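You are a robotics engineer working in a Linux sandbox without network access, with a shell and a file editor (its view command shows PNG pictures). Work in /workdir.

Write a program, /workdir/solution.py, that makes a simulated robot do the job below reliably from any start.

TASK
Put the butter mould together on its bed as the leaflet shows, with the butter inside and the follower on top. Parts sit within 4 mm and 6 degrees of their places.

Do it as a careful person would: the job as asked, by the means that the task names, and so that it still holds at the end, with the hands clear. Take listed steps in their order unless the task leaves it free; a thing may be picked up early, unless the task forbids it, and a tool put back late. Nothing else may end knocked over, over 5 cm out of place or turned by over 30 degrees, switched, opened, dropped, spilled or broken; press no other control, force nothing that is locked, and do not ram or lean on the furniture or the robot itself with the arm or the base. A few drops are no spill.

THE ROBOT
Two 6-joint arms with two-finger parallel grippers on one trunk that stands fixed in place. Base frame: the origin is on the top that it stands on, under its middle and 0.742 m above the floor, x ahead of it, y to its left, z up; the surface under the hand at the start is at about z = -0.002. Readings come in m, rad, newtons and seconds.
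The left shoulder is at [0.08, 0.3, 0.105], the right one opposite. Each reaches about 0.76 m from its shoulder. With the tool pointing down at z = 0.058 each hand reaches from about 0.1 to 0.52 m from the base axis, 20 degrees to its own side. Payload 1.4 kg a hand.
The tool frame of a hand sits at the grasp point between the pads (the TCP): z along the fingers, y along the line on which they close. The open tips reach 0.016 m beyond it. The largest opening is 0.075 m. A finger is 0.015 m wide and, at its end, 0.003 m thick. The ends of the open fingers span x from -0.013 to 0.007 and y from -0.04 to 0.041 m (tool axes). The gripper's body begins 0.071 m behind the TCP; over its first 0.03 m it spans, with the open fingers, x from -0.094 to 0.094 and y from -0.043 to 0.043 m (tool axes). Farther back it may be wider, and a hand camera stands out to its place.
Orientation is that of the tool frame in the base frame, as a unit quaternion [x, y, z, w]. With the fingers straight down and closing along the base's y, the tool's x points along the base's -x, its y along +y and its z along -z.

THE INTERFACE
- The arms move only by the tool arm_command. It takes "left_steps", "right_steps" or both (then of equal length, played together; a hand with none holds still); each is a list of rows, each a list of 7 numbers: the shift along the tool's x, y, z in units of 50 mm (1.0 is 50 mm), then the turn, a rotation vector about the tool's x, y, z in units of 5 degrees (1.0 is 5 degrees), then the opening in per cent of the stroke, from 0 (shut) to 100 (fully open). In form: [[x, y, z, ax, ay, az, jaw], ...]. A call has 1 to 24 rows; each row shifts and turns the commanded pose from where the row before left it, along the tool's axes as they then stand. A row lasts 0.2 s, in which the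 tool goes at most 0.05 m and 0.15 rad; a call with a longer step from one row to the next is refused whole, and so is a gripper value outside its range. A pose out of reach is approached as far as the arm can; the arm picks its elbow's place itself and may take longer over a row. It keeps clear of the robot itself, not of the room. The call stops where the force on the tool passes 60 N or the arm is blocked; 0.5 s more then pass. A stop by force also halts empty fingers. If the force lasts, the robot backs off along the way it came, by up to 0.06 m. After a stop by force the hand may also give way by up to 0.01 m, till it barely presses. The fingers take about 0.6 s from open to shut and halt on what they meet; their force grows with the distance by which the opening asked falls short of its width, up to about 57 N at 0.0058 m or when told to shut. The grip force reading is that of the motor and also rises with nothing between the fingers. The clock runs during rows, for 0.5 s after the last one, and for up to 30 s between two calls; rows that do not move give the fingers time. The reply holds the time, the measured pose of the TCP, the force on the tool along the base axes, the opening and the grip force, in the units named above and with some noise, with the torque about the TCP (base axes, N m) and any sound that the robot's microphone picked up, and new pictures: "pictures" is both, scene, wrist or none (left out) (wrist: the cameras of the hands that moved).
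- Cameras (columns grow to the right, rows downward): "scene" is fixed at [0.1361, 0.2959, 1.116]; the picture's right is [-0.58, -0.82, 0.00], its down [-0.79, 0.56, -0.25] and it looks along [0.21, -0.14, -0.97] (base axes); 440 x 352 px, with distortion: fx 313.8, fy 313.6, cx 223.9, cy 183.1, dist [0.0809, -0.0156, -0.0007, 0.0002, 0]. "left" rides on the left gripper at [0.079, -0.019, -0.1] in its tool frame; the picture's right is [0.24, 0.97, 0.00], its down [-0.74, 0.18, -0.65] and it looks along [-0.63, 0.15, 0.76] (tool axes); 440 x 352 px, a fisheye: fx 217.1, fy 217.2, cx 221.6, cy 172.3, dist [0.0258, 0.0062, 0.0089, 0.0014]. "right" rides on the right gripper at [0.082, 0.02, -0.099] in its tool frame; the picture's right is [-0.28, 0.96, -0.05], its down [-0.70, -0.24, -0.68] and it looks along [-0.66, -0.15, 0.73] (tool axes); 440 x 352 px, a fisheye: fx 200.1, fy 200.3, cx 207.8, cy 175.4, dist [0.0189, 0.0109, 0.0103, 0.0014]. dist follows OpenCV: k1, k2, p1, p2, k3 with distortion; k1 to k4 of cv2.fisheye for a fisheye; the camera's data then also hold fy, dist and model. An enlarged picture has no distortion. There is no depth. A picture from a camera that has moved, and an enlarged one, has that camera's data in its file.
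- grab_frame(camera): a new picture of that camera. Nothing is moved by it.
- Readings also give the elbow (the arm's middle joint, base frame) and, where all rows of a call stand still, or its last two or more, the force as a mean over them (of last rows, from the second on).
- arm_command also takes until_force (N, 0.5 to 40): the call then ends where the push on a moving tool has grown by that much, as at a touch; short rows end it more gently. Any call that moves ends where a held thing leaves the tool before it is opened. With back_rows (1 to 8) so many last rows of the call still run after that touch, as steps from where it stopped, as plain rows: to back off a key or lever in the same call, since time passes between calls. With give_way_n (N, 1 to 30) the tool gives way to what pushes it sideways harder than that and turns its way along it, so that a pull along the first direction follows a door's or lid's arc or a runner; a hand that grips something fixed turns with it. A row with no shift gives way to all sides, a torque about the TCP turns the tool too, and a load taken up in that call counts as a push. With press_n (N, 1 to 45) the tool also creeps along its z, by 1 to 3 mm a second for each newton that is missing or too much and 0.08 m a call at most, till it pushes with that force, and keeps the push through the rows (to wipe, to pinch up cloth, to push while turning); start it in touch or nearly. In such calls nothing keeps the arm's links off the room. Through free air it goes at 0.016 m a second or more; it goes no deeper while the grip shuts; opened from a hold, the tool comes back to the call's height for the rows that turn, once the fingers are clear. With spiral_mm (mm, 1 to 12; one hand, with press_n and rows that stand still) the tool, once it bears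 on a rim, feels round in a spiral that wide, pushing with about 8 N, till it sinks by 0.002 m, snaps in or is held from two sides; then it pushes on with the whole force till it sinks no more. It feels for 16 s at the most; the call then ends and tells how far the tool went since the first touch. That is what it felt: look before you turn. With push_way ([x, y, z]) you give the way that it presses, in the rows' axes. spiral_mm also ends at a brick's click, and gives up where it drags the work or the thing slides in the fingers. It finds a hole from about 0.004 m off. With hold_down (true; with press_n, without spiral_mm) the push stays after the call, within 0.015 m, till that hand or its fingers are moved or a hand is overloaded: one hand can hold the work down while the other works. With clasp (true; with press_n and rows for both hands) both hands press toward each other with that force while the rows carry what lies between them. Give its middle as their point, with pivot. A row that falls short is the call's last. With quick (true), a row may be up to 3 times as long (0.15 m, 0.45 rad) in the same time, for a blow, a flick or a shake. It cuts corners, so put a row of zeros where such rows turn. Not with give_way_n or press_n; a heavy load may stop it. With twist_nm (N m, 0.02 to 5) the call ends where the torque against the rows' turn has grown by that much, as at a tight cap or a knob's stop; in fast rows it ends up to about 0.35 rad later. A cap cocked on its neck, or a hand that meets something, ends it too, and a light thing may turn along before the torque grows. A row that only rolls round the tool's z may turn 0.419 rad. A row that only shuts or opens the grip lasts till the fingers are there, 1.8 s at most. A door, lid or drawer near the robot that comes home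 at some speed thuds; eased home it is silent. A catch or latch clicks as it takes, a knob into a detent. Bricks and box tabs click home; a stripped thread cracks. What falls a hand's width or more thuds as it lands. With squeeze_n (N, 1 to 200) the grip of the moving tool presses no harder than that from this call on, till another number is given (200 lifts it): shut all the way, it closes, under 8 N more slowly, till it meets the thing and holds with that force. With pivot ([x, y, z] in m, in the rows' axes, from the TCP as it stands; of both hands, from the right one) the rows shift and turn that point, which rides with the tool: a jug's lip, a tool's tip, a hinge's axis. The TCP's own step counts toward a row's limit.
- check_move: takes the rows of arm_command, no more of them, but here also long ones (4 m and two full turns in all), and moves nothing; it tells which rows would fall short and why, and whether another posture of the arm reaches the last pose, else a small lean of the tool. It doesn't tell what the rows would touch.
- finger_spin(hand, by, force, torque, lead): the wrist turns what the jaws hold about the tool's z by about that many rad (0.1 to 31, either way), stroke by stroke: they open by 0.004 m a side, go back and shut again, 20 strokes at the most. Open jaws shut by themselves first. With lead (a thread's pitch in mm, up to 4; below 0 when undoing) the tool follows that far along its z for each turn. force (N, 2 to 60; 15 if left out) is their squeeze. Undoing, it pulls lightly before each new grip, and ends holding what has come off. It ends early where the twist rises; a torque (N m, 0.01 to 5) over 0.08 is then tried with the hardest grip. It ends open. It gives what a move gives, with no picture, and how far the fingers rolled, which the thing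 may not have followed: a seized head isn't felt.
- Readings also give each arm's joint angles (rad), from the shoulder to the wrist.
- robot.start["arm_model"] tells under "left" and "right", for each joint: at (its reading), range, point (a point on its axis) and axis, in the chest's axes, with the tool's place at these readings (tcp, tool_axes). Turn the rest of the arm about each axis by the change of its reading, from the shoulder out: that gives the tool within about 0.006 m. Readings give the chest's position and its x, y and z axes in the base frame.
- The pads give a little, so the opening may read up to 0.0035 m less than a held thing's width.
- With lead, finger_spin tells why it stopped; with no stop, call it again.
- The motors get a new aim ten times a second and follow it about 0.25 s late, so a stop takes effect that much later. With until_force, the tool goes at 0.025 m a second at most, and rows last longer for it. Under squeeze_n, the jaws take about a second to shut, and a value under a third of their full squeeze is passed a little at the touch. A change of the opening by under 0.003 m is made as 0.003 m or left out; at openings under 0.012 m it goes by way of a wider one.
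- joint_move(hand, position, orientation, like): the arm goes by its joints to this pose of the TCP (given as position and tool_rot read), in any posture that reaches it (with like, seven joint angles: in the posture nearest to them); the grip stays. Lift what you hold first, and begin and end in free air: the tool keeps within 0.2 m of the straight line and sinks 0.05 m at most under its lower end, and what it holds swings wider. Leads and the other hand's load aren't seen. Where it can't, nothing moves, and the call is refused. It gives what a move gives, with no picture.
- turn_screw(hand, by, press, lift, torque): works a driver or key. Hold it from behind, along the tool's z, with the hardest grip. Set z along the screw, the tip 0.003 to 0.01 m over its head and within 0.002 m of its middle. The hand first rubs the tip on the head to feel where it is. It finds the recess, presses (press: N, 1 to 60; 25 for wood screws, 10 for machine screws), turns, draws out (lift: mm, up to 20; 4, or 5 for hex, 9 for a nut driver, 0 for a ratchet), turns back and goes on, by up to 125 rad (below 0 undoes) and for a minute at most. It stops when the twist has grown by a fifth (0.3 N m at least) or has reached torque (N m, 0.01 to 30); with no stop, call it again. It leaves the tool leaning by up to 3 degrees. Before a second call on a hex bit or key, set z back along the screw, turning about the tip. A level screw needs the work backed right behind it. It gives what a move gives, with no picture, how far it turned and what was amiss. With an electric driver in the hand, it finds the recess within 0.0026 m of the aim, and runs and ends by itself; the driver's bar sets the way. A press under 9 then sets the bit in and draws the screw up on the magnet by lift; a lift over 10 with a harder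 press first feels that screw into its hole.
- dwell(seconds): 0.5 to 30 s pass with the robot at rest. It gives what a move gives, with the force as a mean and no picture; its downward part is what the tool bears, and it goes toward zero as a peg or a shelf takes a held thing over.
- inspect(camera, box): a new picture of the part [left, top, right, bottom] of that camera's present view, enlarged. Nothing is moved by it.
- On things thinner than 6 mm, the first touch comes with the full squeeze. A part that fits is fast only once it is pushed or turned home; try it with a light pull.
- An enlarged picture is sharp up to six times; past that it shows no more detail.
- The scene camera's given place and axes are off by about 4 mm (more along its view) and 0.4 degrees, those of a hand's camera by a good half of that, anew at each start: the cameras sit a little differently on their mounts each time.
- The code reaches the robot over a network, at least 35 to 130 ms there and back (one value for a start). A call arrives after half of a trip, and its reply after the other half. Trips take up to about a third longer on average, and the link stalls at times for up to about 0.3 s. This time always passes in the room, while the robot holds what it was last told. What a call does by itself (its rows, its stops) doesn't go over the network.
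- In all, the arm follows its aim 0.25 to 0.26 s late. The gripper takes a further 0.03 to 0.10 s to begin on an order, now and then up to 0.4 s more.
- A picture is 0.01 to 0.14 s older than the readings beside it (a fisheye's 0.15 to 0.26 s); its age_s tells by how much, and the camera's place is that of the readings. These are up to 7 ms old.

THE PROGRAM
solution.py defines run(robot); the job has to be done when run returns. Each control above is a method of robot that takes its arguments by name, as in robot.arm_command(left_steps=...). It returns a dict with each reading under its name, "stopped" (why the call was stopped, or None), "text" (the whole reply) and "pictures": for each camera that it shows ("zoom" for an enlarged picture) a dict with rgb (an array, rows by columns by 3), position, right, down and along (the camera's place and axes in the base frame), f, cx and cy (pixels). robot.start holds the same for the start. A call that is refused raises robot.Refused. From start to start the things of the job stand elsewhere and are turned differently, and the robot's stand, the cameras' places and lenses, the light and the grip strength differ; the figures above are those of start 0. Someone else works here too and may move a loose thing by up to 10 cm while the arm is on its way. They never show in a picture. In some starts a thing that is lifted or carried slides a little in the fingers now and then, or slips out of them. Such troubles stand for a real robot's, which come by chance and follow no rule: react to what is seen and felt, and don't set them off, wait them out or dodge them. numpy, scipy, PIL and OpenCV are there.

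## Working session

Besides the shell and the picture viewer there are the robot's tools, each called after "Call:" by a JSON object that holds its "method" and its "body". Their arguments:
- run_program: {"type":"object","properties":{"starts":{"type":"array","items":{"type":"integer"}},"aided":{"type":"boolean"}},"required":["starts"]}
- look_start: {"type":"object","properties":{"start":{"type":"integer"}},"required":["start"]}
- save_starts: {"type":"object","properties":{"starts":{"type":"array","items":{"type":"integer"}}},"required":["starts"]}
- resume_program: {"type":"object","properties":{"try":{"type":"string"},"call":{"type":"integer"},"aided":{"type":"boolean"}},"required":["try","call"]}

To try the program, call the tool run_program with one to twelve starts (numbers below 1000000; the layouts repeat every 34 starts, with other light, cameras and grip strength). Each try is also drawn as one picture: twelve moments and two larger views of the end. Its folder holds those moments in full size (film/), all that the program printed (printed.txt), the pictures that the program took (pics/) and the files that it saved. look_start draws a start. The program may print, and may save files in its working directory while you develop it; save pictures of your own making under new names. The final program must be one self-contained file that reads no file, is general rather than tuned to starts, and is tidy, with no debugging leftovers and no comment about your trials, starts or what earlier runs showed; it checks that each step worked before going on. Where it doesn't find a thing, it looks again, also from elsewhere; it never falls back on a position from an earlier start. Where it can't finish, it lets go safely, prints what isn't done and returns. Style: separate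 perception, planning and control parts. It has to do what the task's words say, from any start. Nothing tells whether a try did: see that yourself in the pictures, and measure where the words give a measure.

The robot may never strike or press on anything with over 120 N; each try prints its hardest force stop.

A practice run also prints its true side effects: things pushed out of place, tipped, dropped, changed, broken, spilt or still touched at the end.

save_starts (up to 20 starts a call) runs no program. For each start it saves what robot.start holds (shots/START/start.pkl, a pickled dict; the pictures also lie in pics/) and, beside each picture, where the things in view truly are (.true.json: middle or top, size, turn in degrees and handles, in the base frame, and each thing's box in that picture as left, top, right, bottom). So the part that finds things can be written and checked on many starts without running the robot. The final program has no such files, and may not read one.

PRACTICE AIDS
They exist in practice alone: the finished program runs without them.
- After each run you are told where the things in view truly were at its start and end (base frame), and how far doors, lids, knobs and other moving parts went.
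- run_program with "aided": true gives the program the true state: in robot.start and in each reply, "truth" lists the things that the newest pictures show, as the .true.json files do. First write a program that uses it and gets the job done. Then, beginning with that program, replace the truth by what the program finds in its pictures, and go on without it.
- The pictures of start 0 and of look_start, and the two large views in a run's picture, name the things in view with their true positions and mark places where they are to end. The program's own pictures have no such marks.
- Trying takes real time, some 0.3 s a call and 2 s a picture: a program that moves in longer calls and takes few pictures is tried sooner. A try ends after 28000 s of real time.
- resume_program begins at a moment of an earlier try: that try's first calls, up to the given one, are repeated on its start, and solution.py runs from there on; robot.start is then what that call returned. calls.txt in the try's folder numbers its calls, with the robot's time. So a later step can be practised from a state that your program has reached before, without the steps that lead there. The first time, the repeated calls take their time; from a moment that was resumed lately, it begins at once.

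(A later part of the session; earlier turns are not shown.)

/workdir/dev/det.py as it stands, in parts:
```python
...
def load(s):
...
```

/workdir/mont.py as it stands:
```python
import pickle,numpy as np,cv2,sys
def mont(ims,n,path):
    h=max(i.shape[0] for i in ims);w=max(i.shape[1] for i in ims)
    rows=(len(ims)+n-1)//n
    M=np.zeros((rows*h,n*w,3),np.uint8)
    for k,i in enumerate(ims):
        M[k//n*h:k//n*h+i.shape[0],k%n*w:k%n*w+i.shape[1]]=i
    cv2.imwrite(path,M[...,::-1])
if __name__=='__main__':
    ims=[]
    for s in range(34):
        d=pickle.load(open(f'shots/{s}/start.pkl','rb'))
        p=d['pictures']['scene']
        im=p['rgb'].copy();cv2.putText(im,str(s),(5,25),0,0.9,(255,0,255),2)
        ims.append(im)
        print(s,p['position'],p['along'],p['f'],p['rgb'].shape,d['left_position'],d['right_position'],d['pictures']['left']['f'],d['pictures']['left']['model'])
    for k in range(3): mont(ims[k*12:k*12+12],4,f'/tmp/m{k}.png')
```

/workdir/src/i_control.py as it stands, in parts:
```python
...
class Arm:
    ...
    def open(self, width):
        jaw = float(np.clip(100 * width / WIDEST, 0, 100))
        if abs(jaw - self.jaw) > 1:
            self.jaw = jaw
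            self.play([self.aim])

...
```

```bash
cd /workdir && cat src/i_control.py src/j_job.py; cat dev/h_chk.py; cat mk.sh
```

```text
# ======================================================================================
# Control
# ======================================================================================

def strides(start, goal, length, angle):
    """Poses that lead evenly to the goal, in steps of at most this length and angle."""
    step = twist_between(start, goal)
    count = int(max(norm(step[:3]) / length, norm(step[3:]) / angle)) + 1
    return [blend(start, goal, k / count) for k in range(1, count)] + [goal]


class Arm:
    """Moves one arm. The soft joints stop short of their aim, so the aim is set ahead by a lead."""

    ROW_UNITS = np.array([0.05] * 3 + [5 * DEG] * 3)
    MOST_LEAD = np.array([6 * MM, 6 * MM, 8 * MM] + [1.5 * DEG] * 3)
    STIFFNESS = np.array([80, 80, 80, 10, 10, 10])      # N m for a radian, of each joint
    FRICTION = np.array([0.2, 0.42, 0.33, 0.22, 0.25, 0.21]) * DEG      # how far short of its aim a joint stops

    def __init__(self, robot, limb, limbs):
        self.robot, self.limb, self.limbs = robot, limb, limbs
        self.aim, self.jaw = limb.stance.read, 100.0
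        self.rebase()

    def braced(self, q):
        """The aims with which the joints bear the held part in these postures."""
        if not self.limb.held:
            return q
        heights = self.limb.kin.forward(q[..., None, :] + 1e-4 * np.eye(7, 6))[..., 2, :] @ self.limb.held.local[:, 3]
        return q + 9.81 * self.limb.load * (heights[..., :6] - heights[..., 6:]) / 1e-4 / self.STIFFNESS

    def rebase(self):
        """Counts from where the tool has come to rest."""
        self.target, self.lead = self.limb.stance.read, np.zeros(6)

    def aim_for(self, q, coming_from):
        """The aim with which the free arm comes to rest in a posture."""
        return self.limb.kin.forward(self.braced(q) + self.FRICTION * np.tanh((q - coming_from) / (0.15 * DEG)))

    def settle(self, before):
        """Makes good the drift of the robot's own record of the aim, after a free move from the given aim."""
        self.rebase()
        likely = self.aim_for(*self.limb.kin.solve(np.array([self.target, self.target @ inverse(self.aim) @ before])))
        self.aim = blend(self.aim, likely, np.clip(size_of(twist_between(self.aim, likely)) / (5 * MM), 0.5, 1))

    def play(self, aims, **options):
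        kin = self.limb.kin
        aims = [aim if aim is self.aim else kin.forward(np.clip(kin.solve(aim), *kin.limits())) for aim in aims]
        aims = [aim for a, b in zip([self.aim] + aims, aims) for aim in strides(a, b, 0.048, 0.148)]
        for first in range(0, len(aims), 24):
            some = np.array([self.aim, *aims[first:first + 24]])
            rows = [[*map(float, step), self.jaw] for step in twist_between(some[:-1], some[1:]).round(9) / self.ROW_UNITS]
            try:
                reply = self.robot.arm_command(**{self.limb.hand + "_steps": rows}, **options)
            except self.robot.Refused as refusal:
                self.rebase()
                raise Trouble(str(refusal))
            for limb in self.limbs.values():
                limb.update(reply)
            fault = reply["stopped"] or "out of reach" in reply["text"] and "a pose was out of reach"
            self.aim = self.limb.reading(reply) if fault else some[-1]
            if fault:
                self.rebase()
                raise Trouble(fault)

    def sweep(self, postures, pace=1.0):
        """Runs through joint readings, with a soft start and end."""
        kin = self.limb.kin
        poses = kin.forward(np.clip(self.braced(postures), *kin.limits()))
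        poses[0] = self.aim
        steps = twist_between(poses[:-1], poses[1:])
        clock = np.append(0, np.cumsum(np.maximum(norm(steps[:, :3]) / 0.04, norm(steps[:, 3:]) / 0.14) + 1e-9)) / pace
        count = int(clock[-1]) + 3
        speeds = np.minimum(np.minimum(np.arange(count) + 1, count - np.arange(count)), 3)
        places = np.interp(np.cumsum(speeds) / speeds.sum() * clock[-1], clock, np.arange(len(poses))) - 1e-9
        aims = [blend(poses[int(at)], poses[int(at) + 1], at % 1) for at in places]
        self.play(aims + aims[-1:])
        debug("swept", self.limb.hand, len(aims), md(twist_between(self.aim, self.limb.stance.read)))
        self.settle(aims[-3])

    def visit(self, postures):
        """Goes straight from one joint reading to the next."""
        stops = [self.limb.kin.solve(self.limb.stance.read)] + postures
        self.sweep(np.concatenate([np.linspace(a, b, 30) for a, b in zip(stops, stops[1:])]))

    def travel(self, path, pace=1.0):
        """Follows a planned path of true postures."""
        limb, kin = self.limb, self.limb.kin
        knots = np.linspace(0, len(path) - 1, 7).astype(int)
        offsets = kin.solve(np.array([limb.stance.read, *map(limb.reading_for, kin.forward(path[knots[1:]]))])) - path[knots]
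        self.sweep(path + np.transpose([np.interp(np.arange(len(path)), knots, column) for column in offsets.T]), pace)

    def miss(self):
        """From the reading to the target, along and about the world's axes."""
        read = self.limb.stance.read
        return np.append(self.target[:3, 3] - read[:3, 3], rotvec(self.target @ inverse(read)))

    def steer(self, target, tries, within, speed=0.008):
        self.target, miss = target, np.zeros(6)
        for _ in range(tries):
            plain = self.aim_for(*self.limb.kin.solve(np.array([target, self.limb.stance.read])))
            aim = pose(turn(*self.lead[3:])[:3, :3] @ plain[:3, :3], plain[:3, 3] + self.lead[:3])
            self.play(strides(self.aim, aim, speed, 8 * speed) + [aim])
            before, miss = miss, self.miss()
            gain = 0.35 if before[:3] @ miss[:3] < 0 else np.clip(size_of(miss) / (3.5 * MM), 0.35, 1)
            self.lead = np.clip(self.lead + gain * miss, -self.MOST_LEAD, self.MOST_LEAD)
            debug("steer", md(miss), md(self.lead))
            if size_of(miss) < within:
                break

    def glide(self, tool, within=np.inf):
        """Goes straight to a true pose through free air."""
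        self.steer(self.limb.reading_for(tool), 5, within, 0.012)
        debug("glide", md(self.miss()), md(self.lead), REC.last[self.limb.hand + "_wrist_force"])
        if norm(self.miss()[:3]) > within + 7 * MM:
            raise Trouble("the %s hand is held up" % self.limb.hand)

    def ease(self, tool, stride=0.008):
        """Leads the tool to a true pose through light touches; False where something stops it."""
        start, goal = self.target, self.limb.reading_for(tool)
        way = goal[:3, 3] - start[:3, 3]
        count = int(norm(way) / stride) + 1
        for k in range(1, count + 1):
            self.steer(blend(start, goal, k / count), 3 if k == count else 1, 1.0 * MM, 0.005)
            debug("ease", k, count, md(self.miss()), md(self.lead), REC.last[self.limb.hand + "_wrist_force"])
            if norm(self.miss()[:3]) > 5.5 * MM and not self.wiggle():
                return False
        return True

    def wiggle(self):
        """Rocks the tool while it goes on pushing; True if that has freed it."""
        way, aim = unit(self.miss()[:3]), self.aim
        rocks = []
        for k in range(14):
            size = np.sin(np.pi * (k + 1) / 14)
            aside, about = (np.sin(k * rate + np.arange(3) * 2.1) * size for rate in (1.1, 0.75))
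            rocks.append(shift(*np.cross(way, aside) * 6 * MM) @ aim @ turn(*about * 1.5 * DEG))
        self.play(rocks)
        debug("wiggle", md(self.miss()), REC.last[self.limb.hand + "_wrist_force"])
        return norm(self.miss()[:3]) < 4 * MM

    def relax(self):
        """Takes the push off whatever the tool touches."""
        self.lead = np.zeros(6)
        self.steer(self.limb.stance.read, 1, np.inf)

    def open(self, width):
        jaw = float(np.clip(100 * width / WIDEST, 0, 100))
        if abs(jaw - self.jaw) > 1:
            self.jaw = jaw
            self.play([self.aim])

    def shut(self, squeeze):
        self.jaw = 0.0
        self.play([self.aim] * 3, squeeze_n=squeeze)
        self.await_fingers()

    def await_fingers(self):
        for _ in range(8):
            before = self.limb.stance.opening
            self.play([self.aim])
            if before - self.limb.stance.opening < MM:
                break
        debug("shut", self.limb.stance.opening / MM, REC.last[self.limb.hand + "_finger_force"])


# ======================================================================================
# The job
# ======================================================================================

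class Hands:
    """What the two arms do together: look at things, and take, place and push them."""

    OVERVIEW = dict(right=[(0.2, -0.1, 1.33, 1.42, 0, 0), (0.45, -0.2, 1.25, 1.4, -0.55, 1.5)],
                    left=[(0.5, -0.1, 1.33, 1.42, 0, 0), (1.2, -0.25, 1.6, 1.4, 0.6, -1.85)])
    MORE_VIEWS = [("left", (-0.35, -0.1, 1.4, 1.4, 0.7, -1.15)), ("left", (0.5, -0.1, 1.4, 1.4, 0.6, -1.5)),
                  ("right", (0.9, -0.1, 1.35, 1.4, -0.6, 1.3)), ("left", (0.0, -0.2, 1.3, 1.2, 0.0, 0.0))]

    def __init__(self, robot):
        self.limbs = {hand: Limb(hand, robot.start) for hand in HANDS}
        self.arms = {limb: Arm(robot, limb, self.limbs) for limb in self.limbs.values()}
        self.cameras = Cameras(robot, self.limbs)
        self.scene = Scene(self.cameras)
        self.mould = Mould(self.scene)

    def other(self, limb):
        return next(other for other in self.arms if other is not limb)

    def room(self, limb):
        other = self.other(limb)
        return Room(self.scene, limb, limb.held, Room(self.scene, other).bulk([other.posture], other.stance.opening, other.cargo))

    def travel(self, limb, posture):
        debug("travel", limb.hand, posture)
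        self.arms[limb].travel(self.room(limb).path(posture, limb.stance.opening, limb.cargo), 0.8 if limb.held else 1.0)

    # ---- looking ----

    def survey(self):
        """The first look round, from high postures that are safe before anything is known."""
        scene, cameras = self.scene, self.cameras
        for hand, postures in self.OVERVIEW.items():
            self.arms[self.limbs[hand]].visit(postures)
            cameras.measure_mount(hand)
        points = area(scene.WORK_MIDDLE, scene.WORK_RADIUS, scene.level)
        pictures = [cameras.mosaic(name, points) for name in cameras.lenses]
        for hand, posture in self.MORE_VIEWS:
            self.arms[self.limbs[hand]].visit([posture])
            pictures.append(cameras.mosaic(hand, points))
            debug_save("survey", (scene, pictures), None)
            scene.survey(pictures)
            debug("survey", scene.missing(), scene.kit.scale)
            if scene.holder and scene.of_kind("leaflet"):
                break
            pictures = pictures[-2:] + [cameras.mosaic("scene", points)]

    def explore(self):
        """Looks for what is missing, closely, where the table has not been seen well."""
        points, weights = self.scene.blind_spots()
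        free = [limb for limb in self.arms if not limb.held]
        for limb in sorted(free, key=lambda limb: norm(points - limb.kin.foot) @ weights):
            posture, quality = self.room(limb).lookout(points, weights, 0.27, other_eye=self.cameras.fixed.local[:3, 3], inertia=0)
            weights = weights * (1 - 0.8 * quality)
            with contextlib.suppress(*MISHAPS):
                self.post(limb, posture)
        around = np.concatenate([points + step for step in 0.04 * np.vstack([np.eye(3), -np.eye(3)[:2]])])
        pictures = [self.cameras.mosaic(name, around) for name in ["scene"] + [limb.hand for limb in free]]
        debug_save("survey", (self.scene, pictures), self.scene.kit)
        self.scene.survey(pictures)
        debug("explored", self.scene.missing())

    def post(self, limb, posture):
        """Takes an empty hand to a posture from which it is to look."""
        if norm(posture - limb.posture) > 0.01:
            self.travel(limb, posture)
        self.arms[limb].open(WIDEST)

    def watch(self, leg, postures, points):
        """Sends the idle arm out of the way, to where its camera sees the points."""
        idle, stance = self.other(leg.limb), self.other(leg.limb).stance
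        taken = Room(self.scene, leg.limb).bulk(postures + [leg.limb.posture], WIDEST)
        self.post(idle, self.room(idle).lookout(points, np.ones(len(points)), 0.33, taken, self.cameras.fixed.local[:3, 3])[0])
        if idle.stance is not stance:
            self.scene.register(self.cameras.whole(idle.hand))

    def locate(self, part, limb, site=None, shifts=4, turns=3):
        doubt = level_doubt(part, (shifts, shifts, shifts / 2), turns)
        if part is limb.held:
            into = carry(inverse(part.local) @ inverse(PAD))
            askew = np.arccos(np.abs(part.local[1, :3]).max()) / DEG * (part.kind not in ("pin", "follower"))
            doubt = into @ spread((shifts, 0.7, shifts), (1 + askew / 2, 2 * turns, 1.5 + askew / 4)) @ into.T
        if not self.scene.locate(part, limb, doubt, site):
            raise Trouble("the %s is not where it was" % part.kind)

    def examine(self, parts):
        """Looks at some parts from the best places that the hands can take; gives those that were not seen."""
        points = np.concatenate([apply(part.world, part.shape.corners[::5]) for part in parts])
        points = points[points[:, 2] >= np.median(points[:, 2])] + 0.004 * UP
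        limbs = sorted(self.arms, key=lambda limb: norm(points.mean(0) - limb.kin.foot))
        for limb in limbs:
            with contextlib.suppress(*MISHAPS):
                self.post(limb, self.room(limb).lookout(points, np.ones(len(points)), 0.24, None, self.cameras.fixed.local[:3, 3], 0)[0])
        return [part for part in parts if not any(self.scene.locate(part, limb, level_doubt(part, shifts, 0.7 * shifts))
                                                  for limb, shifts in zip(limbs, (2.5, 5)))]

    # ---- handling ----

    def fetch(self, leg):
        """Picks a part up; False if it lies so far from where it was thought to that a new plan is needed."""
        part, limb = leg.part, leg.limb
        self.watch(leg, leg.postures(leg.spot.track) + leg.postures(self.mould.way_out(part)), apply(leg.spot.track[1], dots(part.shape)))
        if not self.grasp(leg):
            return False
        lift = self.mould.way_out(part)
        limb.take(part)
        self.arms[limb].glide(lift[0] @ inverse(lift[1]) @ limb.tool, 5 * MM)
        self.locate(part, limb)
        return True

    def grasp(self, leg):
        """Closes in on a part, looking on the way, and shuts the fingers on it; False if it has moved too far."""
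        part, limb, arm = leg.part, leg.limb, self.arms[leg.limb]
        planned, room = part.world @ leg.grip, Room(self.scene, limb, part)
        openings = np.minimum(leg.width + 2 * np.array([0.011, 0.007, FINGER_GAP]), WIDEST)
        self.travel(limb, limb.kin.solve(planned @ shift(z=-APPROACH)))
        arm.open(max(limb.stance.opening, openings[0]))
        for back, shifts, turns, within in ((0.028, 4, 3, 2 * MM), (0, 2, 2, 1.2 * MM)):
            self.locate(part, limb, shifts=shifts, turns=turns)
            tool = part.world @ leg.grip
            if size_of(twist_between(planned, tool), 0.05) > 0.012 or room.margin(limb.kin.solve(tool @ shift(z=-back))) < 0:
                return False
            arm.open(max(openings, key=lambda opening: min(room.clearance(limb.kin.solve(tool)[None], opening)[0][0], 0.004)))
            if not back and limb.stance.opening < leg.width + 2 * FINGER_GAP:
                arm.glide(tool @ shift(z=-0.02), 0.7 * MM)
            arm.glide(tool @ shift(z=-back), within)
        if norm(arm.miss()[:3]) > 2 * MM:
            arm.relax()
        if part.kind in ("side", "end") and 0.8 < abs(leg.grip[1, 1]) < 0.995 and lean(part.world) < 15 * DEG:
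            self.square_up(leg)
        arm.shut(5 if part.kind == "butter" else 200)
        if not -11 * MM < limb.stance.opening - leg.width < 3 * MM or limb.stance.opening < 3 * MM:
            raise Trouble("the fingers missed the %s" % part.kind)
        return True

    def square_up(self, leg):
        """Leans a board over on its foot till it is square to fingers that have come at it askew."""
        arm, part, closing = self.arms[leg.limb], leg.part, leg.grip[:3, 1]
        leaning, tips = part.local @ turn(x=np.arctan(closing[2] / closing[1])), apply(leg.grip, (0, 0, 0.01))
        arm.open(leg.width + 2 * MM)
        arm.glide(shift(*(apply(leaning, tips) - apply(part.local, tips))) @ part.local @ leg.grip @ shift(z=0.006), 2 * MM)
        part.local = leaning

    def deliver(self, leg):
        """Leads the held part along its track and lets it go there, unless it has shifted so that a new plan is needed."""
        part, limb, arm, track = leg.part, leg.limb, self.arms[leg.limb], leg.spot.track
        self.watch(leg, leg.postures(track), apply(track[1], dots(part.shape)))
        if self.mould.entered(part)[0] is None:
            self.travel(limb, limb.kin.solve(track[0] @ inverse(part.local)))
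        for _ in range(2):
            self.locate(part, limb, track[-1])
            if size_of(twist_between(leg.grip, inverse(part.local)), 0.06) > 6 * MM:
                return None
            if leg.relay:
                return self.take_over(leg.relay)
            arm.glide(track[0] @ inverse(part.local), 2 * MM)
            arm.glide(track[1] @ inverse(part.local), 1.2 * MM)
            self.locate(part, limb, track[-1], 1.5, 1)
            arm.glide(track[1] @ inverse(part.local), 1.0 * MM)
            through = all(arm.ease(where @ inverse(part.local)) for where in track[2:])
            arm.relax()
            self.scene.locate(part, limb, level_doubt(part, 1.5, 1.5))
            away, angle = self.mould.offset(part, track[-1])
            debug("placed", part.kind, through, away / MM, angle / DEG)
            if norm(away) < (6 if len(track) == 3 else 4 if through else 2.5) * MM and angle < 6 * DEG:
                return self.release(limb)
            arm.glide(shift(*(track[0] - track[-1])[:3, 3]) @ track[-1] @ inverse(part.local))
        raise Trouble("the %s does not go in" % part.kind)

    def take_over(self, leg):
        """Takes a part out of the other hand."""
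        giver = self.other(leg.limb)
        if self.grasp(leg):
            giver.let_go()
            leg.limb.take(leg.part)
            self.withdraw(giver)
            self.locate(leg.part, leg.limb)

    def withdraw(self, limb):
        self.arms[limb].open(limb.stance.opening + 2 * FINGER_GAP + 2 * MM)
        self.arms[limb].glide(limb.tool @ shift(z=-APPROACH))

    def release(self, limb):
        part = limb.held
        limb.let_go()
        self.withdraw(limb)
        seat = self.mould.entered(part)[0]
        if seat is not None and part.kind != "bar":
            self.mould.align(part, seat)
        self.locate(part, limb, shifts=3, turns=2)
        debug("released", part.kind, [(self.mould.offset(part, seat)[0] / MM, self.mould.offset(part, seat)[1] / DEG) for seat in [seat] if seat is not None])

    def push(self, leg):
        """Pushes a part along a track with shut fingers."""
        part, limb, arm, track = leg.part, leg.limb, self.arms[leg.limb], leg.spot.track
        run_up = inverse(track[0]) @ part.local
        self.watch(leg, leg.postures(track) + leg.postures(track[:2]), apply(track[-1], dots(part.shape)))
        arm.shut(200)
        self.travel(limb, limb.kin.solve(track[0] @ leg.grip @ shift(z=-APPROACH)))
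        self.locate(part, limb)
        if norm(twist_between(track[0] @ run_up, part.local)[:3]) > 6 * MM:
            return
        arm.glide(track[0] @ leg.grip, 1.5 * MM)
        all(arm.ease(where @ leg.grip) for where in track[2:])
        arm.relax()
        part.local = limb.tool @ inverse(leg.grip) @ blend(np.eye(4), run_up, -0.3)
        arm.glide(limb.tool @ inverse(leg.grip) @ inverse(run_up) @ leg.grip)
        arm.glide(limb.tool @ shift(z=-APPROACH))
        self.locate(part, limb)
        debug("pushed", md(twist_between(track[-1], part.local)))

    def back_off(self, limb):
        """Frees a hand from where a step broke off."""
        arm, part = self.arms[limb], limb.held
        arm.relax()
        arm.await_fingers()
        if part and not limb.still_holds():
            limb.let_go()
            self.scene.lose(part)
        if limb.held:
            lift = self.mould.way_out(part)
            if gaps_between(self.room(limb).bodies, apply(limb.tool, limb.cargo)).min() < 0.01 or part.centre[2] < 0.05:
                arm.glide(lift[0] @ inverse(lift[1]) @ limb.tool)
            self.locate(part, limb, shifts=8, turns=10)
        elif self.room(limb).clearance(limb.posture[None], limb.stance.opening)[0][0] < 0.01:
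            arm.open(limb.stance.opening + 2 * FINGER_GAP * (arm.jaw == 0))
            arm.glide(limb.tool @ shift(z=-APPROACH))


class Job:
    """Looks, plans and moves, one carry at a time, till every part has been seen in its seat."""

    MOST_STEPS, MOST_SETBACKS, MOST_LOOKS = 90, 8, 8

    def __init__(self, robot):
        self.hands = Hands(robot)
        self.scene, self.mould, self.planner = self.hands.scene, self.hands.mould, Planner(self.hands.scene)
        self.part, self.goals = None, []        # what is being handled, and where it is to go
        self.offers = 0                         # how often it has been taken there with the present grip
        self.block_place = None                 # where the pin holder belongs, if it had to be moved
        self.looks, self.pushes, self.checked = 4, {}, False

    def run(self):
        try:
            self.hands.survey()
            for _ in range(self.MOST_STEPS) if self.scene.bed else ():
                if not self.attempt():
                    break
        except MISHAPS as trouble:
            print("Stopped: %s." % trouble)
        finally:
            self.finish()

    def attempt(self):
        """Does one step, or recovers from it; False when there is no more to do."""
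        try:
            return self.step()
        except MISHAPS as trouble:
            debug("TROUBLE", trouble if isinstance(trouble, Trouble) else traceback.format_exc())
            self.planner.whim += 1
            self.recover()
            if self.planner.whim > self.MOST_SETBACKS:
                raise trouble
            return True

    def recover(self):
        for limb in self.hands.arms:
            limb.setbacks.append(limb.posture)
            with contextlib.suppress(*MISHAPS):
                self.hands.back_off(limb)
        if self.part in self.scene.bodies and not self.part.parent:
            self.check_on(self.part)
        self.looks = 3 * bool(self.scene.lost)

    def check_on(self, body):
        if self.hands.examine([body]):
            self.scene.lose(body)
            self.looks = 3

    def step(self):
        if self.part and self.part.parent:
            return self.bring()
        self.part = None
        self.mould.straighten()
        strays = [body for body in self.scene.bodies if body.misses > 1 and body.kind in Kit.MASSES]
        kind = next((kind for kind in self.mould.undone() if not self.past_mending(kind)), None)
        if strays and kind:
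            self.check_on(strays[0])
        elif self.scene.missing() and (self.looks > 0 or kind and not self.waiting(kind)):
            if self.looks <= -self.MOST_LOOKS:
                return False
            self.looks -= 1
            self.hands.explore()
        elif kind:
            self.checked = False
            self.advance(kind)
        elif self.block_place is not None and self.scene.of_kind("block"):
            goals = [from_above(self.block_place)]
            if self.carry(self.planner.carry(self.scene.of_kind("block")[0], goals, True), goals):
                self.block_place = None
        elif not self.checked:
            self.checked = True
            self.hands.examine([part for part in self.scene.bodies if part.kind != "butter" and self.mould.entered(part)[0] is not None])
        else:
            return False
        return True

    def waiting(self, kind):
        return [part for part in self.scene.of_kind(kind) if not self.mould.sits(part)]

    def past_mending(self, kind):
        """Tells whether parts are built in by later ones and have already been pushed in vain."""
        order = list(self.scene.kit.seats())
        later = [part for other in order[order.index(kind) + 1:] for part in self.scene.of_kind(other)]
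        return any(map(self.mould.sits, later)) and all(self.pushes.get(part, 0) >= 2 for part in self.waiting(kind))

    def advance(self, kind):
        """Does one step toward filling the seats of one kind."""
        mould, planner = self.mould, self.planner
        parts = [part for part in self.waiting(kind) if mould.litters(part) and planner.whim < 3] or self.waiting(kind)
        for part in parts:
            seat, out = mould.entered(part)
            if seat is None or mould.stands_free(part) or kind == "bar" and out > 37 * self.scene.kit.mm:
                continue
            if self.pushes.get(part, 0) < 2:
                self.part, self.pushes[part] = part, self.pushes.get(part, 0) + 1
                leg = planner.push_home(part)
                if leg:
                    debug("PUSH", kind, out / MM, leg.limb.hand, leg.cost)
                    return self.hands.push(leg)
        leg = planner.cheapest([planner.carry(part, mould.ways_in(part)) for part in parts])
        cost = leg.cost if leg else np.inf
        for part in parts if cost > planner.DEAR else ():
            shove = planner.shove(part, cost)
            if shove:
                debug("SHOVE", kind, cost, shove.cost, shove.limb.hand, part.world, shove.spot.track[-1])
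                self.part = part
                return self.hands.push(shove)
            clearing = planner.clearing(part, mould.ways_in(part), cost)
            if clearing:
                debug("CLEAR", kind, cost, clearing[0].part.kind)
                if clearing[0].part.kind == "block" and self.block_place is None:
                    self.block_place = clearing[0].part.local
                return self.carry(*clearing)
        self.part = parts[0]
        return self.carry(leg, leg and mould.ways_in(leg.part))

    def carry(self, leg, goals):
        if not leg:
            raise Trouble("the hands cannot get at what comes next")
        debug("LEG", leg.part.kind, leg.limb.hand, leg.cost, leg.grip, leg.part.world, leg.spot.track[-1])
        self.part, self.goals, self.offers = leg.part, goals, 0
        return self.hands.fetch(leg) and self.bring()

    def bring(self):
        """Takes the held part toward its goals; where that keeps failing, it is set down for a new grip."""
        self.offers += 1
        leg = self.planner.carry(self.part, self.goals) if self.offers < 4 or self.mould.entered(self.part)[0] is not None else None
        leg = leg or self.set_down()
        debug("BRING", bool(leg.relay), leg.cost, leg.grip, leg.spot.track[-1])
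        self.pushes.pop(self.part, None)
        self.hands.deliver(leg)
        if self.mould.entered(self.part)[0] is not None:
            self.planner.whim = 0
        return True

    def set_down(self):
        for rest in (self.scene.kit.rests(self.part.kind)[0], None):
            leg = self.planner.carry(self.part, self.planner.free_spots(self.part, rest=rest), True)
            if leg:
                return leg
        raise Trouble("there is no place to set the %s down" % self.part.kind)

    def finish(self):
        """Leaves the hands empty and clear, and tells what is not done."""
        for limb in self.hands.arms if self.scene.bed else ():
            with contextlib.suppress(*MISHAPS):
                if limb.held:
                    self.hands.deliver(self.set_down())
                self.hands.back_off(limb)
        for limb in list(self.hands.arms) * 2 if self.scene.bed else ():
            with contextlib.suppress(*MISHAPS):
                self.hands.post(limb, np.array(self.hands.OVERVIEW[limb.hand][0]))
        undone = self.mould.undone() if self.scene.bed else list(self.scene.kit.seats())
        print("Not in place: %s." % ", ".join(undone) if undone else "The mould is put together.")
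H=job.hands;out=[];rng=np.random.default_rng(1);stand=robot_stand()
for hand in HANDS:
    limb=H.limbs[hand];arm=H.arms[limb];kin=limb.kin;fig=limb.figure
    q=rng.uniform(kin.LOW+.06,kin.HIGH-.06,(400000,6));T=kin.forward(q);r=norm((T[:,:3,3]-kin.foot)[:,:2])
    ok=(T[:,2,3]>0)&(T[:,2,3]<0.12)&(T[:,2,2]<-0.3)&(abs(q[:,0])<1.9)&(T[:,0,3]>0)&((r<0.22)|(norm(T[:,:2,3])<0.2)|(rng.random(len(q))<0.05))
    hb=fig.hand_balls(0.04);n=0
    for qq,TT in zip(q[ok],T[ok]):
        c,rad=fig.arm_balls(qq);h=apply(TT,hb[:,:3])
        g1=(gaps_between(stand,np.vstack([c[1:],h]))-np.append(rad[1:],hb[:,3])).min()
        own=(cdist(h,c[:6])-hb[:,3:]-rad[:6]).min()
        if g1<-0.005 or own<-0.015 or (h[:,2]-hb[:,3]).min()<-0.01: continue
        P=kin.forward(np.linspace(kin.solve(arm.aim),qq,9))
        rows=[[*map(float,s),100.] for s in twist_between(P[:-1],P[1:])/arm.ROW_UNITS]
        try: rep=REC.check_move(**{hand+'_steps':rows})
        except REC.Refused as e: rep={'text':'REFUSED '+str(e)}
        out.append((hand,qq,g1,own,{k:v for k,v in rep.items() if k not in('truth','pictures')}));n+=1
        if n>=250: break
pickle.dump(out,open('chk.pkl','wb'))
#!/bin/bash
# usage: mk.sh '{"resume":"runs/../ck_0123.pkl","until":"end"}'
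cd /workdir; echo "${1:-{\}}" > cfg.json; cat src/*.py dev/harness.py dev/main.py > solution.py; python -c "import ast;ast.parse(open('solution.py').read())"
```

```bash
cd /workdir && sed -n 95,196p src/a_head.py; cat dev/harness.py dev/main.py; cat build.py
```

```text
    step = inverse(a) @ b
    return np.concatenate([step[..., :3, 3], rotvec(step)], axis=-1)


def size_of(twist, lever=0.12):
    """The larger of a twist's shift and of how far it turns the end of a lever."""
    return max(norm(twist[:3]), lever * norm(twist[3:]))


def blend(a, b, share):
    return nudged(a, twist_between(a, b) * share)


def carry(t):
    """The matrix that turns a twist of the pose t into the same motion of the frame it is given in."""
    out = np.zeros((6, 6))
    out[:3, :3] = out[3:, 3:] = t[:3, :3]
    out[:3, 3:] = np.cross(t[:3, 3], t[:3, :3].T).T
    return out


def heading(t):
    return np.arctan2(t[1, 0], t[0, 0])


def lean(t):
    """The angle between the pose's z axis and the vertical."""
    return np.arccos(np.clip(t[2, 2], -1, 1))


def axis_turns(axis, angles):
    """Rotation matrices about the x (0), y (1) or z (2) axis."""
    i, j = (axis + 1) % 3, (axis + 2) % 3
    out = np.zeros(np.shape(angles) + (3, 3))
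    out[..., axis, axis] = 1
    out[..., i, i] = out[..., j, j] = np.cos(angles)
    out[..., j, i] = np.sin(angles)
    out[..., i, j] = -np.sin(angles)
    return out


class Kinematics:
    """One arm. Its joints are swing, shoulder, elbow, wrist pitch, wrist yaw and roll."""

    SHOULDER_OUT, SHOULDER_HEIGHT = 0.02, 0.105
    UPPER, FORE, FORE_BEND, WRIST = 0.264, 0.25224, 0.24017, 0.074
    TOOL = np.array([0.0441, 0.0, 0.16625])
    LOW = np.array([-2.58, -1.535, 0.30, -1.535, -1.535, -2.059])
    HIGH = np.array([2.58, 2.059, 3.05, 1.535, 1.535, 2.059])

    def __init__(self, hand):
        self.side = 1 if hand == "left" else -1
        self.foot = np.array([0.06, 0.3 * self.side, 0.0])
        self.offsets = np.zeros(6)      # from the joints' readings to their true angles

    def limits(self):
        """The lowest and highest readings; the true angles have to keep within the joints' ranges as well."""
        return self.LOW - np.minimum(self.offsets, 0), self.HIGH - np.maximum(self.offsets, 0)

    def chain(self, q):
        """Shoulder, elbow, wrist pitch and wrist yaw points, and the tool pose."""
        q = np.asarray(q, float)
        out = np.stack([np.cos(q[..., 0]), np.sin(q[..., 0]), 0 * q[..., 0]], -1)
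        points = [self.foot + self.SHOULDER_OUT * out + self.SHOULDER_HEIGHT * UP]
        pitch = q[..., 1] + q[..., 2] + q[..., 3]
        links = ((self.UPPER, q[..., 1]), (self.FORE, q[..., 1] + q[..., 2] - self.FORE_BEND), (self.WRIST, pitch))
        for length, angle in links:
            points.append(points[-1] + length * (np.sin(angle)[..., None] * out + np.cos(angle)[..., None] * UP))
        tool = np.zeros(q.shape[:-1] + (4, 4))
        tool[..., :3, :3] = (axis_turns(2, q[..., 0]) @ axis_turns(1, pitch)
                             @ axis_turns(0, q[..., 4]) @ axis_turns(2, q[..., 5]))
        tool[..., :3, 3] = points[-1] + tool[..., :3, :3] @ self.TOOL
        tool[..., 3, 3] = 1
        return np.stack(points, -2), tool

    def forward(self, q):
        return self.chain(q)[1]

    def jacobian(self, q):
        """The tool's twist for a turn of each joint, as columns."""
        return twist_between(self.forward(q), self.forward(q + 1e-5 * np.eye(6))).T / 1e-5

    def solve(self, tool):
        """Joint angles for tool poses; margin() tells whether the arm can take them."""
        wrist = tool[..., :3, 3] - tool[..., :3, :3] @ self.TOOL - self.foot
        swing = np.arctan2(wrist[..., 1], wrist[..., 0])
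        r = axis_turns(2, -swing) @ tool[..., :3, :3]
        pitch = np.arctan2(r[..., 0, 2], r[..., 2, 2]) % (2 * np.pi)
        yaw = -np.arcsin(np.clip(r[..., 1, 2], -1, 1))
        roll = np.arctan2(r[..., 1, 0], r[..., 1, 1])
        out = norm(wrist[..., :2]) - self.SHOULDER_OUT - self.WRIST * np.sin(pitch)
        up = wrist[..., 2] - self.SHOULDER_HEIGHT - self.WRIST * np.cos(pitch)
        cosine = (out ** 2 + up ** 2 - self.UPPER ** 2 - self.FORE ** 2) / (2 * self.UPPER * self.FORE)
        bend = np.arccos(np.clip(cosine, -1, 1)) - np.maximum(cosine - 1, 0)
        shoulder = np.arctan2(out, up) - np.arctan2(self.FORE * np.sin(bend), self.UPPER + self.FORE * np.cos(bend))
        elbow = bend + self.FORE_BEND
        return np.stack([swing, shoulder, elbow, pitch - shoulder - elbow, yaw, roll], -1)

    def margin(self, q):
        """The angle left to the nearest joint limit; negative where out of reach."""
        low, high = self.limits()
        return np.minimum(q - low, high - q).min(-1)

# ---------------- dev harness ----------------
import glob, pickle, time, os, json, io, traceback, zlib
np.set_printoptions(precision=2,suppress=True,linewidth=200)
_KITS={}
class _P(pickle.Pickler):
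    def persistent_id(s,o):
        if isinstance(o,type) and globals().get(o.__name__) is o and o.__name__ not in('Rotation','ConvexHull'): return ('cls',o.__name__)
        if isinstance(o,Rec): return ('robot',)
        if s.kit is not None:
            if o is s.kit: return ('kit',float(o.scale))
            if isinstance(o,Shape):
                for k,v in s.kit.shapes.items():
                    if v is o: return ('shape',float(s.kit.scale),k)
    def reducer_override(s,o):
        if isinstance(o,Picture):
            d={k:v for k,v in o.__dict__.items() if k not in('smooth','ground')}
            return (_PicMaker,(),d)
        return NotImplemented
class _PicMaker:
    def __setstate__(s,d):
        s.__dict__.update(d);s.smooth=cv2.GaussianBlur(s.rgb.astype(np.uint16)<<8,(0,0),0.7);s.__class__=Picture
class _U(pickle.Unpickler):
    def persistent_load(s,p):
        if p[0]=='cls': return globals()[p[1]]
        if p[0]=='robot': return REC
        if p[1] not in _KITS: _KITS[p[1]]=Kit(p[1])
        return _KITS[p[1]] if p[0]=='kit' else _KITS[p[1]].shapes[p[2]]
def save(path,o,kit=None):
    b=io.BytesIO();p=_P(b);p.kit=kit;p.dump(o);open(path,'wb').write(zlib.compress(b.getvalue(),1))
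Limb.setbacks=[];Scene.facings={};Kinematics.offsets=np.zeros(6);Shape.hue=Hue(WHITE)
def restore(path):
    o=_U(io.BytesIO(zlib.decompress(open(path,'rb').read()))).load();S=o[0] if isinstance(o,tuple) else getattr(o,'scene',None)
    if isinstance(S,Scene):
        for a,b in zip(S.cameras.stand,robot_stand()): a.shape=b.shape
    return o
class Rec:
    def __init__(s,robot,n=0):
        s.r=robot;s.start=robot.start;s.Refused=robot.Refused;s.n=n;s.t=robot.start.get('time',0);s.t0=time.time();s.log=open('log.txt','w',buffering=1);s.truths=[(0,robot.start.get('truth'))];s.k=0;s.wait=0
    def __getattr__(s,name):
        f=getattr(s.r,name)
        def call(**k):
            t=time.time();r=f(**k);s.n+=1;s.wait+=time.time()-t;s.t=r.get('time',s.t);s.last=r
            if r.get('truth'): s.truths.append((s.n,r['truth']))
            if r.get('stopped'): debug('STOPPED',r['stopped'])
            if name=='arm_command' and any(w in r['text'] for w in ('short','reach','clear')): debug('TEXT',*[l for l in r['text'].split('\n') if any(w in l for w in ('short','reach','clear'))])
            for key in r:
                if 'sound' in key and r[key]: debug('SOUND',r[key])
            return r
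        return call
REC=None;VERB=[];QUIET={'ev','seek','leaf','top'}
def fmt(x):
    if isinstance(x,(float,np.floating)): return '%.2f'%x
    if isinstance(x,np.ndarray) and x.shape==(4,4): return '<%s>'%' '.join('%.1f'%v for v in [*x[:3,3]/MM,*rotvec(x)/DEG])
    if isinstance(x,(np.ndarray,tuple,list)): return '['+' '.join(fmt(v) for v in x)+']'
    return str(x)
def md(t): return np.asarray(t)/np.array([MM]*3+[DEG]*3)
def debug(tag,*a):
    if REC is None:
        if tag in VERB or 'all' in VERB: print(tag,*map(fmt,a))
    elif tag not in QUIET: print(REC.n,'%.0f'%(time.time()-REC.t0),tag,*map(fmt,a),file=REC.log)
def debug_save(tag,o,kit):
    if REC is not None: save('%s_%04d.pkl'%(tag,REC.n),o,kit)
def _cal_state(s,d):
    s.__dict__.update(d)
    if 'lessons' in d: return
    s.lessons={};k=0
    for i,((q,lin,*_),rows) in enumerate(zip(d['seen'],d['rows'])):
        v=d['values'][k:k+len(rows)];k+=len(rows);read=s.kin.forward(q);J=s.kin.jacobian(q)
        unitp=J*np.array([0,1,1.5,4,4,4])*2*DEG*(read[2,:3]@J[:3]);load=(lin[:,12:18]*unitp).sum()/(unitp**2).sum()
        u,R=s.features(read,load)
        if len(rows): s.lessons[i]=np.column_stack([R[:len(rows),:6],rows@R[:,6:],v-rows@u])
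    s.digest()
Calibration.__setstate__=_cal_state
def report(job):
    S=job.scene;o=[]
    for p in S.bodies:
        seat,out=job.mould.entered(p)
        if seat is not None: a,g=job.mould.offset(p,seat);o.append('%s %.1f/%.1f'%(p.kind[:3],norm(a)/MM,g/DEG))
    debug('END',S.bed.local,S.kit.scale,*o)
def run(robot):
    global REC
    cfg=json.load(open('/workdir/cfg.json'))
    REC=robot=Rec(robot)
    try:
        if cfg.get('resume'):
            job=restore(glob.glob('/workdir/'+cfg['resume'])[0]);REC.n=int(cfg['resume'][-8:-4])
        else:
            job=Job(robot)
            if not cfg.get("nosurvey"): job.hands.survey()
        if cfg.get('hook'): exec(open('/workdir/dev/'+cfg['hook']).read(),dict(globals(),job=job,cfg=cfg))
        for _ in range(cfg.get('steps',job.MOST_STEPS)):
            debug_save('ck',job,job.scene.kit)
            if cfg.get('until')=='survey' and not (job.scene.missing() and job.looks>0): break
            if cfg.get('until','survey')!='survey' and cfg['until'] not in job.mould.undone(): break
            if REC.n>cfg.get('cap',2200): debug('FAIL','cap');break
            if not job.attempt(): break
    except Exception as e:
        debug('FAIL',traceback.format_exc());print(REC.n,repr(e))
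    json.dump(REC.truths,open('truth.json','w'))
    job.finish()
    if job.scene.bed: report(job)
    debug('TIME','real %.0f wait %.0f sim %.0f'%(time.time()-REC.t0,REC.wait,REC.t))
import glob,re,ast
text=''.join(open(f).read() for f in sorted(glob.glob('/workdir/src/*.py')))
out=[l for l in text.split('\n') if not re.match(r'\s*(if .*: )?debug(_save)?\(',l)]
text='\n'.join(out).rstrip()+'\n\n\ndef run(robot):\n    Job(robot).run()\n'
ast.parse(text);assert 'debug' not in text and 'REC' not in text
open('/workdir/solution.py','w').write(text);print(len(out),'lines')
```

```bash
cd /workdir && python - <<'E'
import pickle,collections,re
d=pickle.load(open('runs/023_start342/chk.pkl','rb'))
print(len(d), d[0][4].keys())
c=collections.Counter(re.sub(r'[-\d.]+','#',x[4]['text'])[:200] for x in d)
for k,v in c.most_common(12): print(v,k)
for x in d:
    if 'body' in x[4]['text']: print(x[4]); break
E
grep -h -o "the arm would meet[^;]*;" runs/02[5-8]*/log.txt | sort | uniq -c; for r in runs/02[5-8]*; do echo $r $(grep -c "would meet" $r/log.txt); done
```

```text
500 dict_keys(['stopped', 'text', 'every row is in reach'])
415 every row is in reach
29 right hand would fall short: row # (row #: the arm would meet the robot's body; short by # m and # rad; no clear posture reaches the last pose from here; it does with the tool turned by [#, #, #] rad 
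28 left hand would fall short: row # (row #: the arm would meet the robot's body; short by # m and # rad; no clear posture reaches the last pose from here; it does with the tool turned by [#, #, #] rad a
8 right hand would fall short: row # (row #: the arm would meet the robot's body; short by # m and # rad; no clear posture reaches the last pose from here)
4 left hand would fall short: row #, # (row #: the arm would meet the robot's body; short by # m and # rad; no clear posture reaches the last pose from here; it does with the tool turned by [#, #, #] ra
4 left hand would fall short: row # (row #: the arm would meet the robot's body; short by # m and # rad; no clear posture reaches the last pose from here)
3 right hand would fall short: row #, # (row #: the arm would meet the robot's body; short by # m and # rad; no clear posture reaches the last pose from here)
2 left hand would fall short: row #, # (row #: the arm would meet the robot's body; short by # m and # rad; no clear posture reaches the last pose from here)
2 left hand would fall short: row #, # (row #: the arm would meet the robot's body; short by # m and # rad; another posture of the arm reaches the last pose)
1 left hand would fall short: row #, #, #, #, # (row #: the arm can't take that pose from this posture; short by # m and # rad; another posture of the arm reaches the last pose)
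1 left hand would fall short: row #, # (row #: the arm would meet the other arm; short by # m and # rad; no clear posture reaches the last pose from here)
1 right hand would fall short: row #, # (row #: the arm would meet the other arm; short by # m and # rad; another posture of the arm reaches the last pose)
{'stopped': None, 'text': "left hand would fall short: row 7, 8 (row 7: the arm would meet the robot's body; short by 0.03 m and 0.175 rad; no clear posture reaches the last pose from here; it does with the tool turned by [0.489, 0.192, 0.0] rad about the base axes)", 'left hand would fall short': "row 7, 8 (row 7: the arm would meet the robot's body; short by 0.03 m and 0.175 rad; no clear posture reaches the last pose from here; it does with the tool turned by [0.489, 0.192, 0.0] rad about the base axes)"}
     25 the arm would meet the robot's body;
runs/025_start343 0
runs/025_start345 0
runs/025_start347 0
runs/026_start354 0
runs/026_start357 0
runs/027_start349 0
runs/027_start351 0
runs/027_start352 0
runs/027_start353 0
runs/027_start355 0
runs/027_start356 0
runs/027_start358 0
runs/027_start359 0
runs/028_start360 1
runs/028_start361 0
runs/028_start362 0
runs/028_start365 2
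runs/028_start366 16
runs/028_start367 5
runs/028_start368 0
runs/028_start369 1
runs/028_start371 0
```

```bash
cd /workdir && cat dev/lib.py; sed -n 1,236p src/b_shapes.py | sed -n '/^class Shape/,$p' | grep -n "def \|^class " ; sed -n '/^def gaps_to/,$p' src/b_shapes.py; sed -n '/    def finish/,/^class /p' src/b_shapes.py
```

```text
import sys,glob,pickle,json,time,os
sys.path.insert(0,'/workdir')
for f in sorted(glob.glob('/workdir/src/*.py'))+['/workdir/dev/harness.py']: exec(compile(open(f).read(),f,'exec'))
from mont import mont
VERB+=os.environ.get('V','').split()
def draw(pic,bodies,others=(),k=2,gain=1.3,text=None):
    o=Outline(pic,bodies,others,2.0)
    im=cv2.resize(np.clip(pic.rgb*gain,0,255).astype(np.uint8),None,fx=k,fy=k,interpolation=cv2.INTER_CUBIC)
    cols=[(0,255,0),(0,255,255),(255,0,255),(255,255,255),(80,140,255),(255,0,0)]
    for p,i in zip(o.pixels,o.owner):
        x,y=np.rint((p+0.5)*k-0.5).astype(int); im[y,x]=cols[i%6]
        if k>1: im[y,x+1]=cols[i%6]
    if text: cv2.putText(im,text,(4,16),0,0.5,(255,255,0),1)
    return im
def saved(run,n,tag='look'): return restore(min(glob.glob('/workdir/runs/%s_start%s/%s_*'%(*run.split('_'),tag)),key=lambda f:abs(int(f[-8:-4])-int(n))))
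def crop(p,b,others,k=3,size=420,text=None):
    im=np.pad(draw(p,[b],others,k),((size,size),(size,size),(0,0)));u=np.clip(np.int32(p.project(b.centre)*k),0,p.size*k)+size//2;im=im[u[1]:u[1]+size,u[0]:u[0]+size].copy()
    if text: cv2.putText(im,text,(4,16),0,0.5,(255,255,0),1)
    return im
1:class Shape:
4:    def __init__(self, scale=1.0, spacing=1.5):
8:    def line(self, a, b, radius=(0, 0), outward=(0, 0, 0), hand=0, crease=False):
16:    def ring(self, x, y, z, radius):
21:    def solid(self, points, material, edges=True):
30:    def box(self, spans, material, cuts=(), edges=True):
47:    def rounded_box(self, spans, radius, material):
57:    def turned(self, profile, material, x=0.0, y=0.0, rings=()):
67:    def hole(self, x, y, z, radius):
70:    def finish(self, *blocks):
92:    def edges(self, eye):
102:    def cast(self, eye, rays):
122:    def aspects(self, ways=200, count=32):
142:def about(centre, size):
146:class Frame:
149:    def __init__(self, local=None, parent=None):
154:    def world(self):
157:    def lineage(self):
160:    def attach(self, parent):
165:class Body(Frame):
170:    def __init__(self, kind, shape, local=None, parent=None):
175:    def centre(self):
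179:def gaps_to(blocks, points):
187:def dots(shape, spacing=0.025, upward=None):
194:def gaps_between(bodies, points):
def gaps_to(blocks, points):
    """The distance of each point from the nearest box; below zero inside."""
    beyond = np.abs(points[:, None] - np.float32(blocks.mean(2))) - np.float32(np.ptp(blocks, axis=2) / 2)
    outside = np.maximum(beyond, 0)
    inside = np.minimum(np.maximum(np.maximum(beyond[..., 0], beyond[..., 1]), beyond[..., 2]), 0)
    return (np.sqrt(np.einsum("pbi,pbi->pb", outside, outside)) + inside).min(1)


def dots(shape, spacing=0.025, upward=None):
    """A grid of points through each of a shape's blocks; it may have another spacing upward."""
    return np.concatenate([np.stack(np.meshgrid(*(np.linspace(low, high, int((high - low) / step) + 2) for (low, high), step
                                                  in zip(block, (spacing, spacing, upward or spacing)))), -1).reshape(-1, 3)
                           for block in shape.blocks])


def gaps_between(bodies, points):
    """The distance of each point from the nearest of the bodies."""
    return np.min([gaps_to(body.shape.blocks, apply(inverse(body.world), points)) for body in bodies], 0)
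    def finish(self, *blocks):
        """Packs the shape for use; blocks are the boxes that a hand has to keep off."""
        rows = np.array(self.lines, float).reshape(-1, 12)
        rows = rows[np.unique((rows[:, [0, 1, 2, 10]] * (1, 1, 1, 9) / self.spacing * 1.5).round(), axis=0,
                              return_index=True)[1]]
        across = unit(np.cross(rows[:, 3:6], (0.21, 0.47, 0.86)))
        filled = 0
        for a in np.arange(8) * np.pi / 4:
            probe = rows[:, :3] + 0.3 * (np.cos(a) * across + np.sin(a) * np.cross(rows[:, 3:6], across))
            filled = filled + np.any([(probe @ p[:, :3].T + p[:, 3]).max(1, initial=-9) < 0 for p in self.planes], 0)
        rows = rows[(rows[:, 11] == 0) | ((filled != 4) & (filled != 8))]
        self.cores, self.tangents, self.radii = rows[:, :3] * self.mm, rows[:, 3:6], rows[:, 6] * self.mm
        self.outwards, self.hands = rows[:, 7:10], rows[:, 10]
        self.owners = np.concatenate([np.full(len(p), i) for i, p in enumerate(self.planes)])
        self.planes = np.concatenate(self.planes) * (1, 1, 1, self.mm) + (0, 0, 0, 0.02 * MM)
        self.materials, self.hue = np.array(self.materials), Hue(self.materials[0])
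        self.corners = np.concatenate(self.hulls)
        self.centre = (self.corners.min(0) + self.corners.max(0)) / 2
        self.radius = norm(self.corners - self.centre).max()
        self.blocks = np.array(blocks, float).reshape(-1, 3, 2) * self.mm
        return self

    def edges(self, eye):
        """Edge points and their directions as seen from a point, hidden ones included."""
        sight = unit(self.cores - eye)
        aside = unit(np.cross(self.tangents, sight)) * self.hands[:, None]
        bevel = norm(self.outwards) > 0
        facing = np.where(self.hands == 0, -(sight * self.outwards).sum(1) - 0.1, (aside * self.outwards).sum(1))
        keep = ~bevel | (facing > 0.707)
        points = self.cores + self.radii[:, None] * np.where(self.hands[:, None] == 0, self.outwards, aside)
        return points[keep], self.tangents[keep]

    def cast(self, eye, rays):
        """For each ray, one over the length to its first hit (0 for none) and the material there."""
        near, material = np.zeros(len(rays)), np.zeros(len(rays), int)
        to_centre = self.centre - eye
        aimed = np.flatnonzero(norm(np.cross(unit(rays), to_centre)) < self.radius)
        height = self.planes[:, :3] @ eye + self.planes[:, 3]
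        front = height > 0
        solids = np.intersect1d(self.owners[front], self.owners[~front])
        if len(aimed) and len(solids):
            bounds = []
            for side, pick in ((front, np.minimum), (~front, np.maximum)):
                side = side & np.isin(self.owners, solids)
                slopes = (self.planes[side, :3] / -height[side, None]).astype(np.float32)
                bounds.append(pick.reduceat(slopes @ rays[aimed].T.astype(np.float32),
                                            np.searchsorted(self.owners[side], solids)))
            hits = np.where(bounds[0] > np.maximum(bounds[1], 0), bounds[0], 0)
            near[aimed], material[aimed] = hits.max(0), self.materials[solids[hits.argmax(0)]]
        return near, material

    @functools.cache
    def aspects(self, ways=200, count=32):
        """Directions all round, the size seen from each, and points: in the silhouette, on edges, and on along those."""
        up, angles = np.linspace(-1, 1, 2 * ways + 1)[1::2], np.arange(ways) * 2.39996
        ways = np.column_stack([np.sqrt(1 - up ** 2) * np.cos(angles), np.sqrt(1 - up ** 2) * np.sin(angles), up])
        disc = np.sqrt(np.linspace(0, 1, 900)) * np.exp(2.39996j * np.arange(900)) * self.radius
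        sizes, points = [], []
        for way in ways:
            eye, across = self.centre + 0.5 * way, unit(np.cross(way, UP))
            rays = self.centre + np.outer(disc.real, across) + np.outer(disc.imag, np.cross(way, across)) - eye
            near = self.cast(eye, rays)[0]
            fill = eye + rays[near > 0] / near[near > 0, None]
            edges, tangents = self.edges(eye)
            lengths = np.cumsum(norm(np.cross(tangents, way)) * (self.cast(eye, edges - eye)[0] < 1.002))
            shares = (np.arange(count) + 0.5) / count
            some = np.searchsorted(lengths, shares * lengths[-1])
            sizes.append(len(fill))
            points.append([fill[(shares * len(fill)).astype(int)], edges[some], edges[some] + 0.5 * MM * tangents[some]])
        return ways, np.array(sizes) / max(sizes), np.array(points)


def about(centre, size):
    return centre - size / 2, centre + size / 2


class Frame:
```

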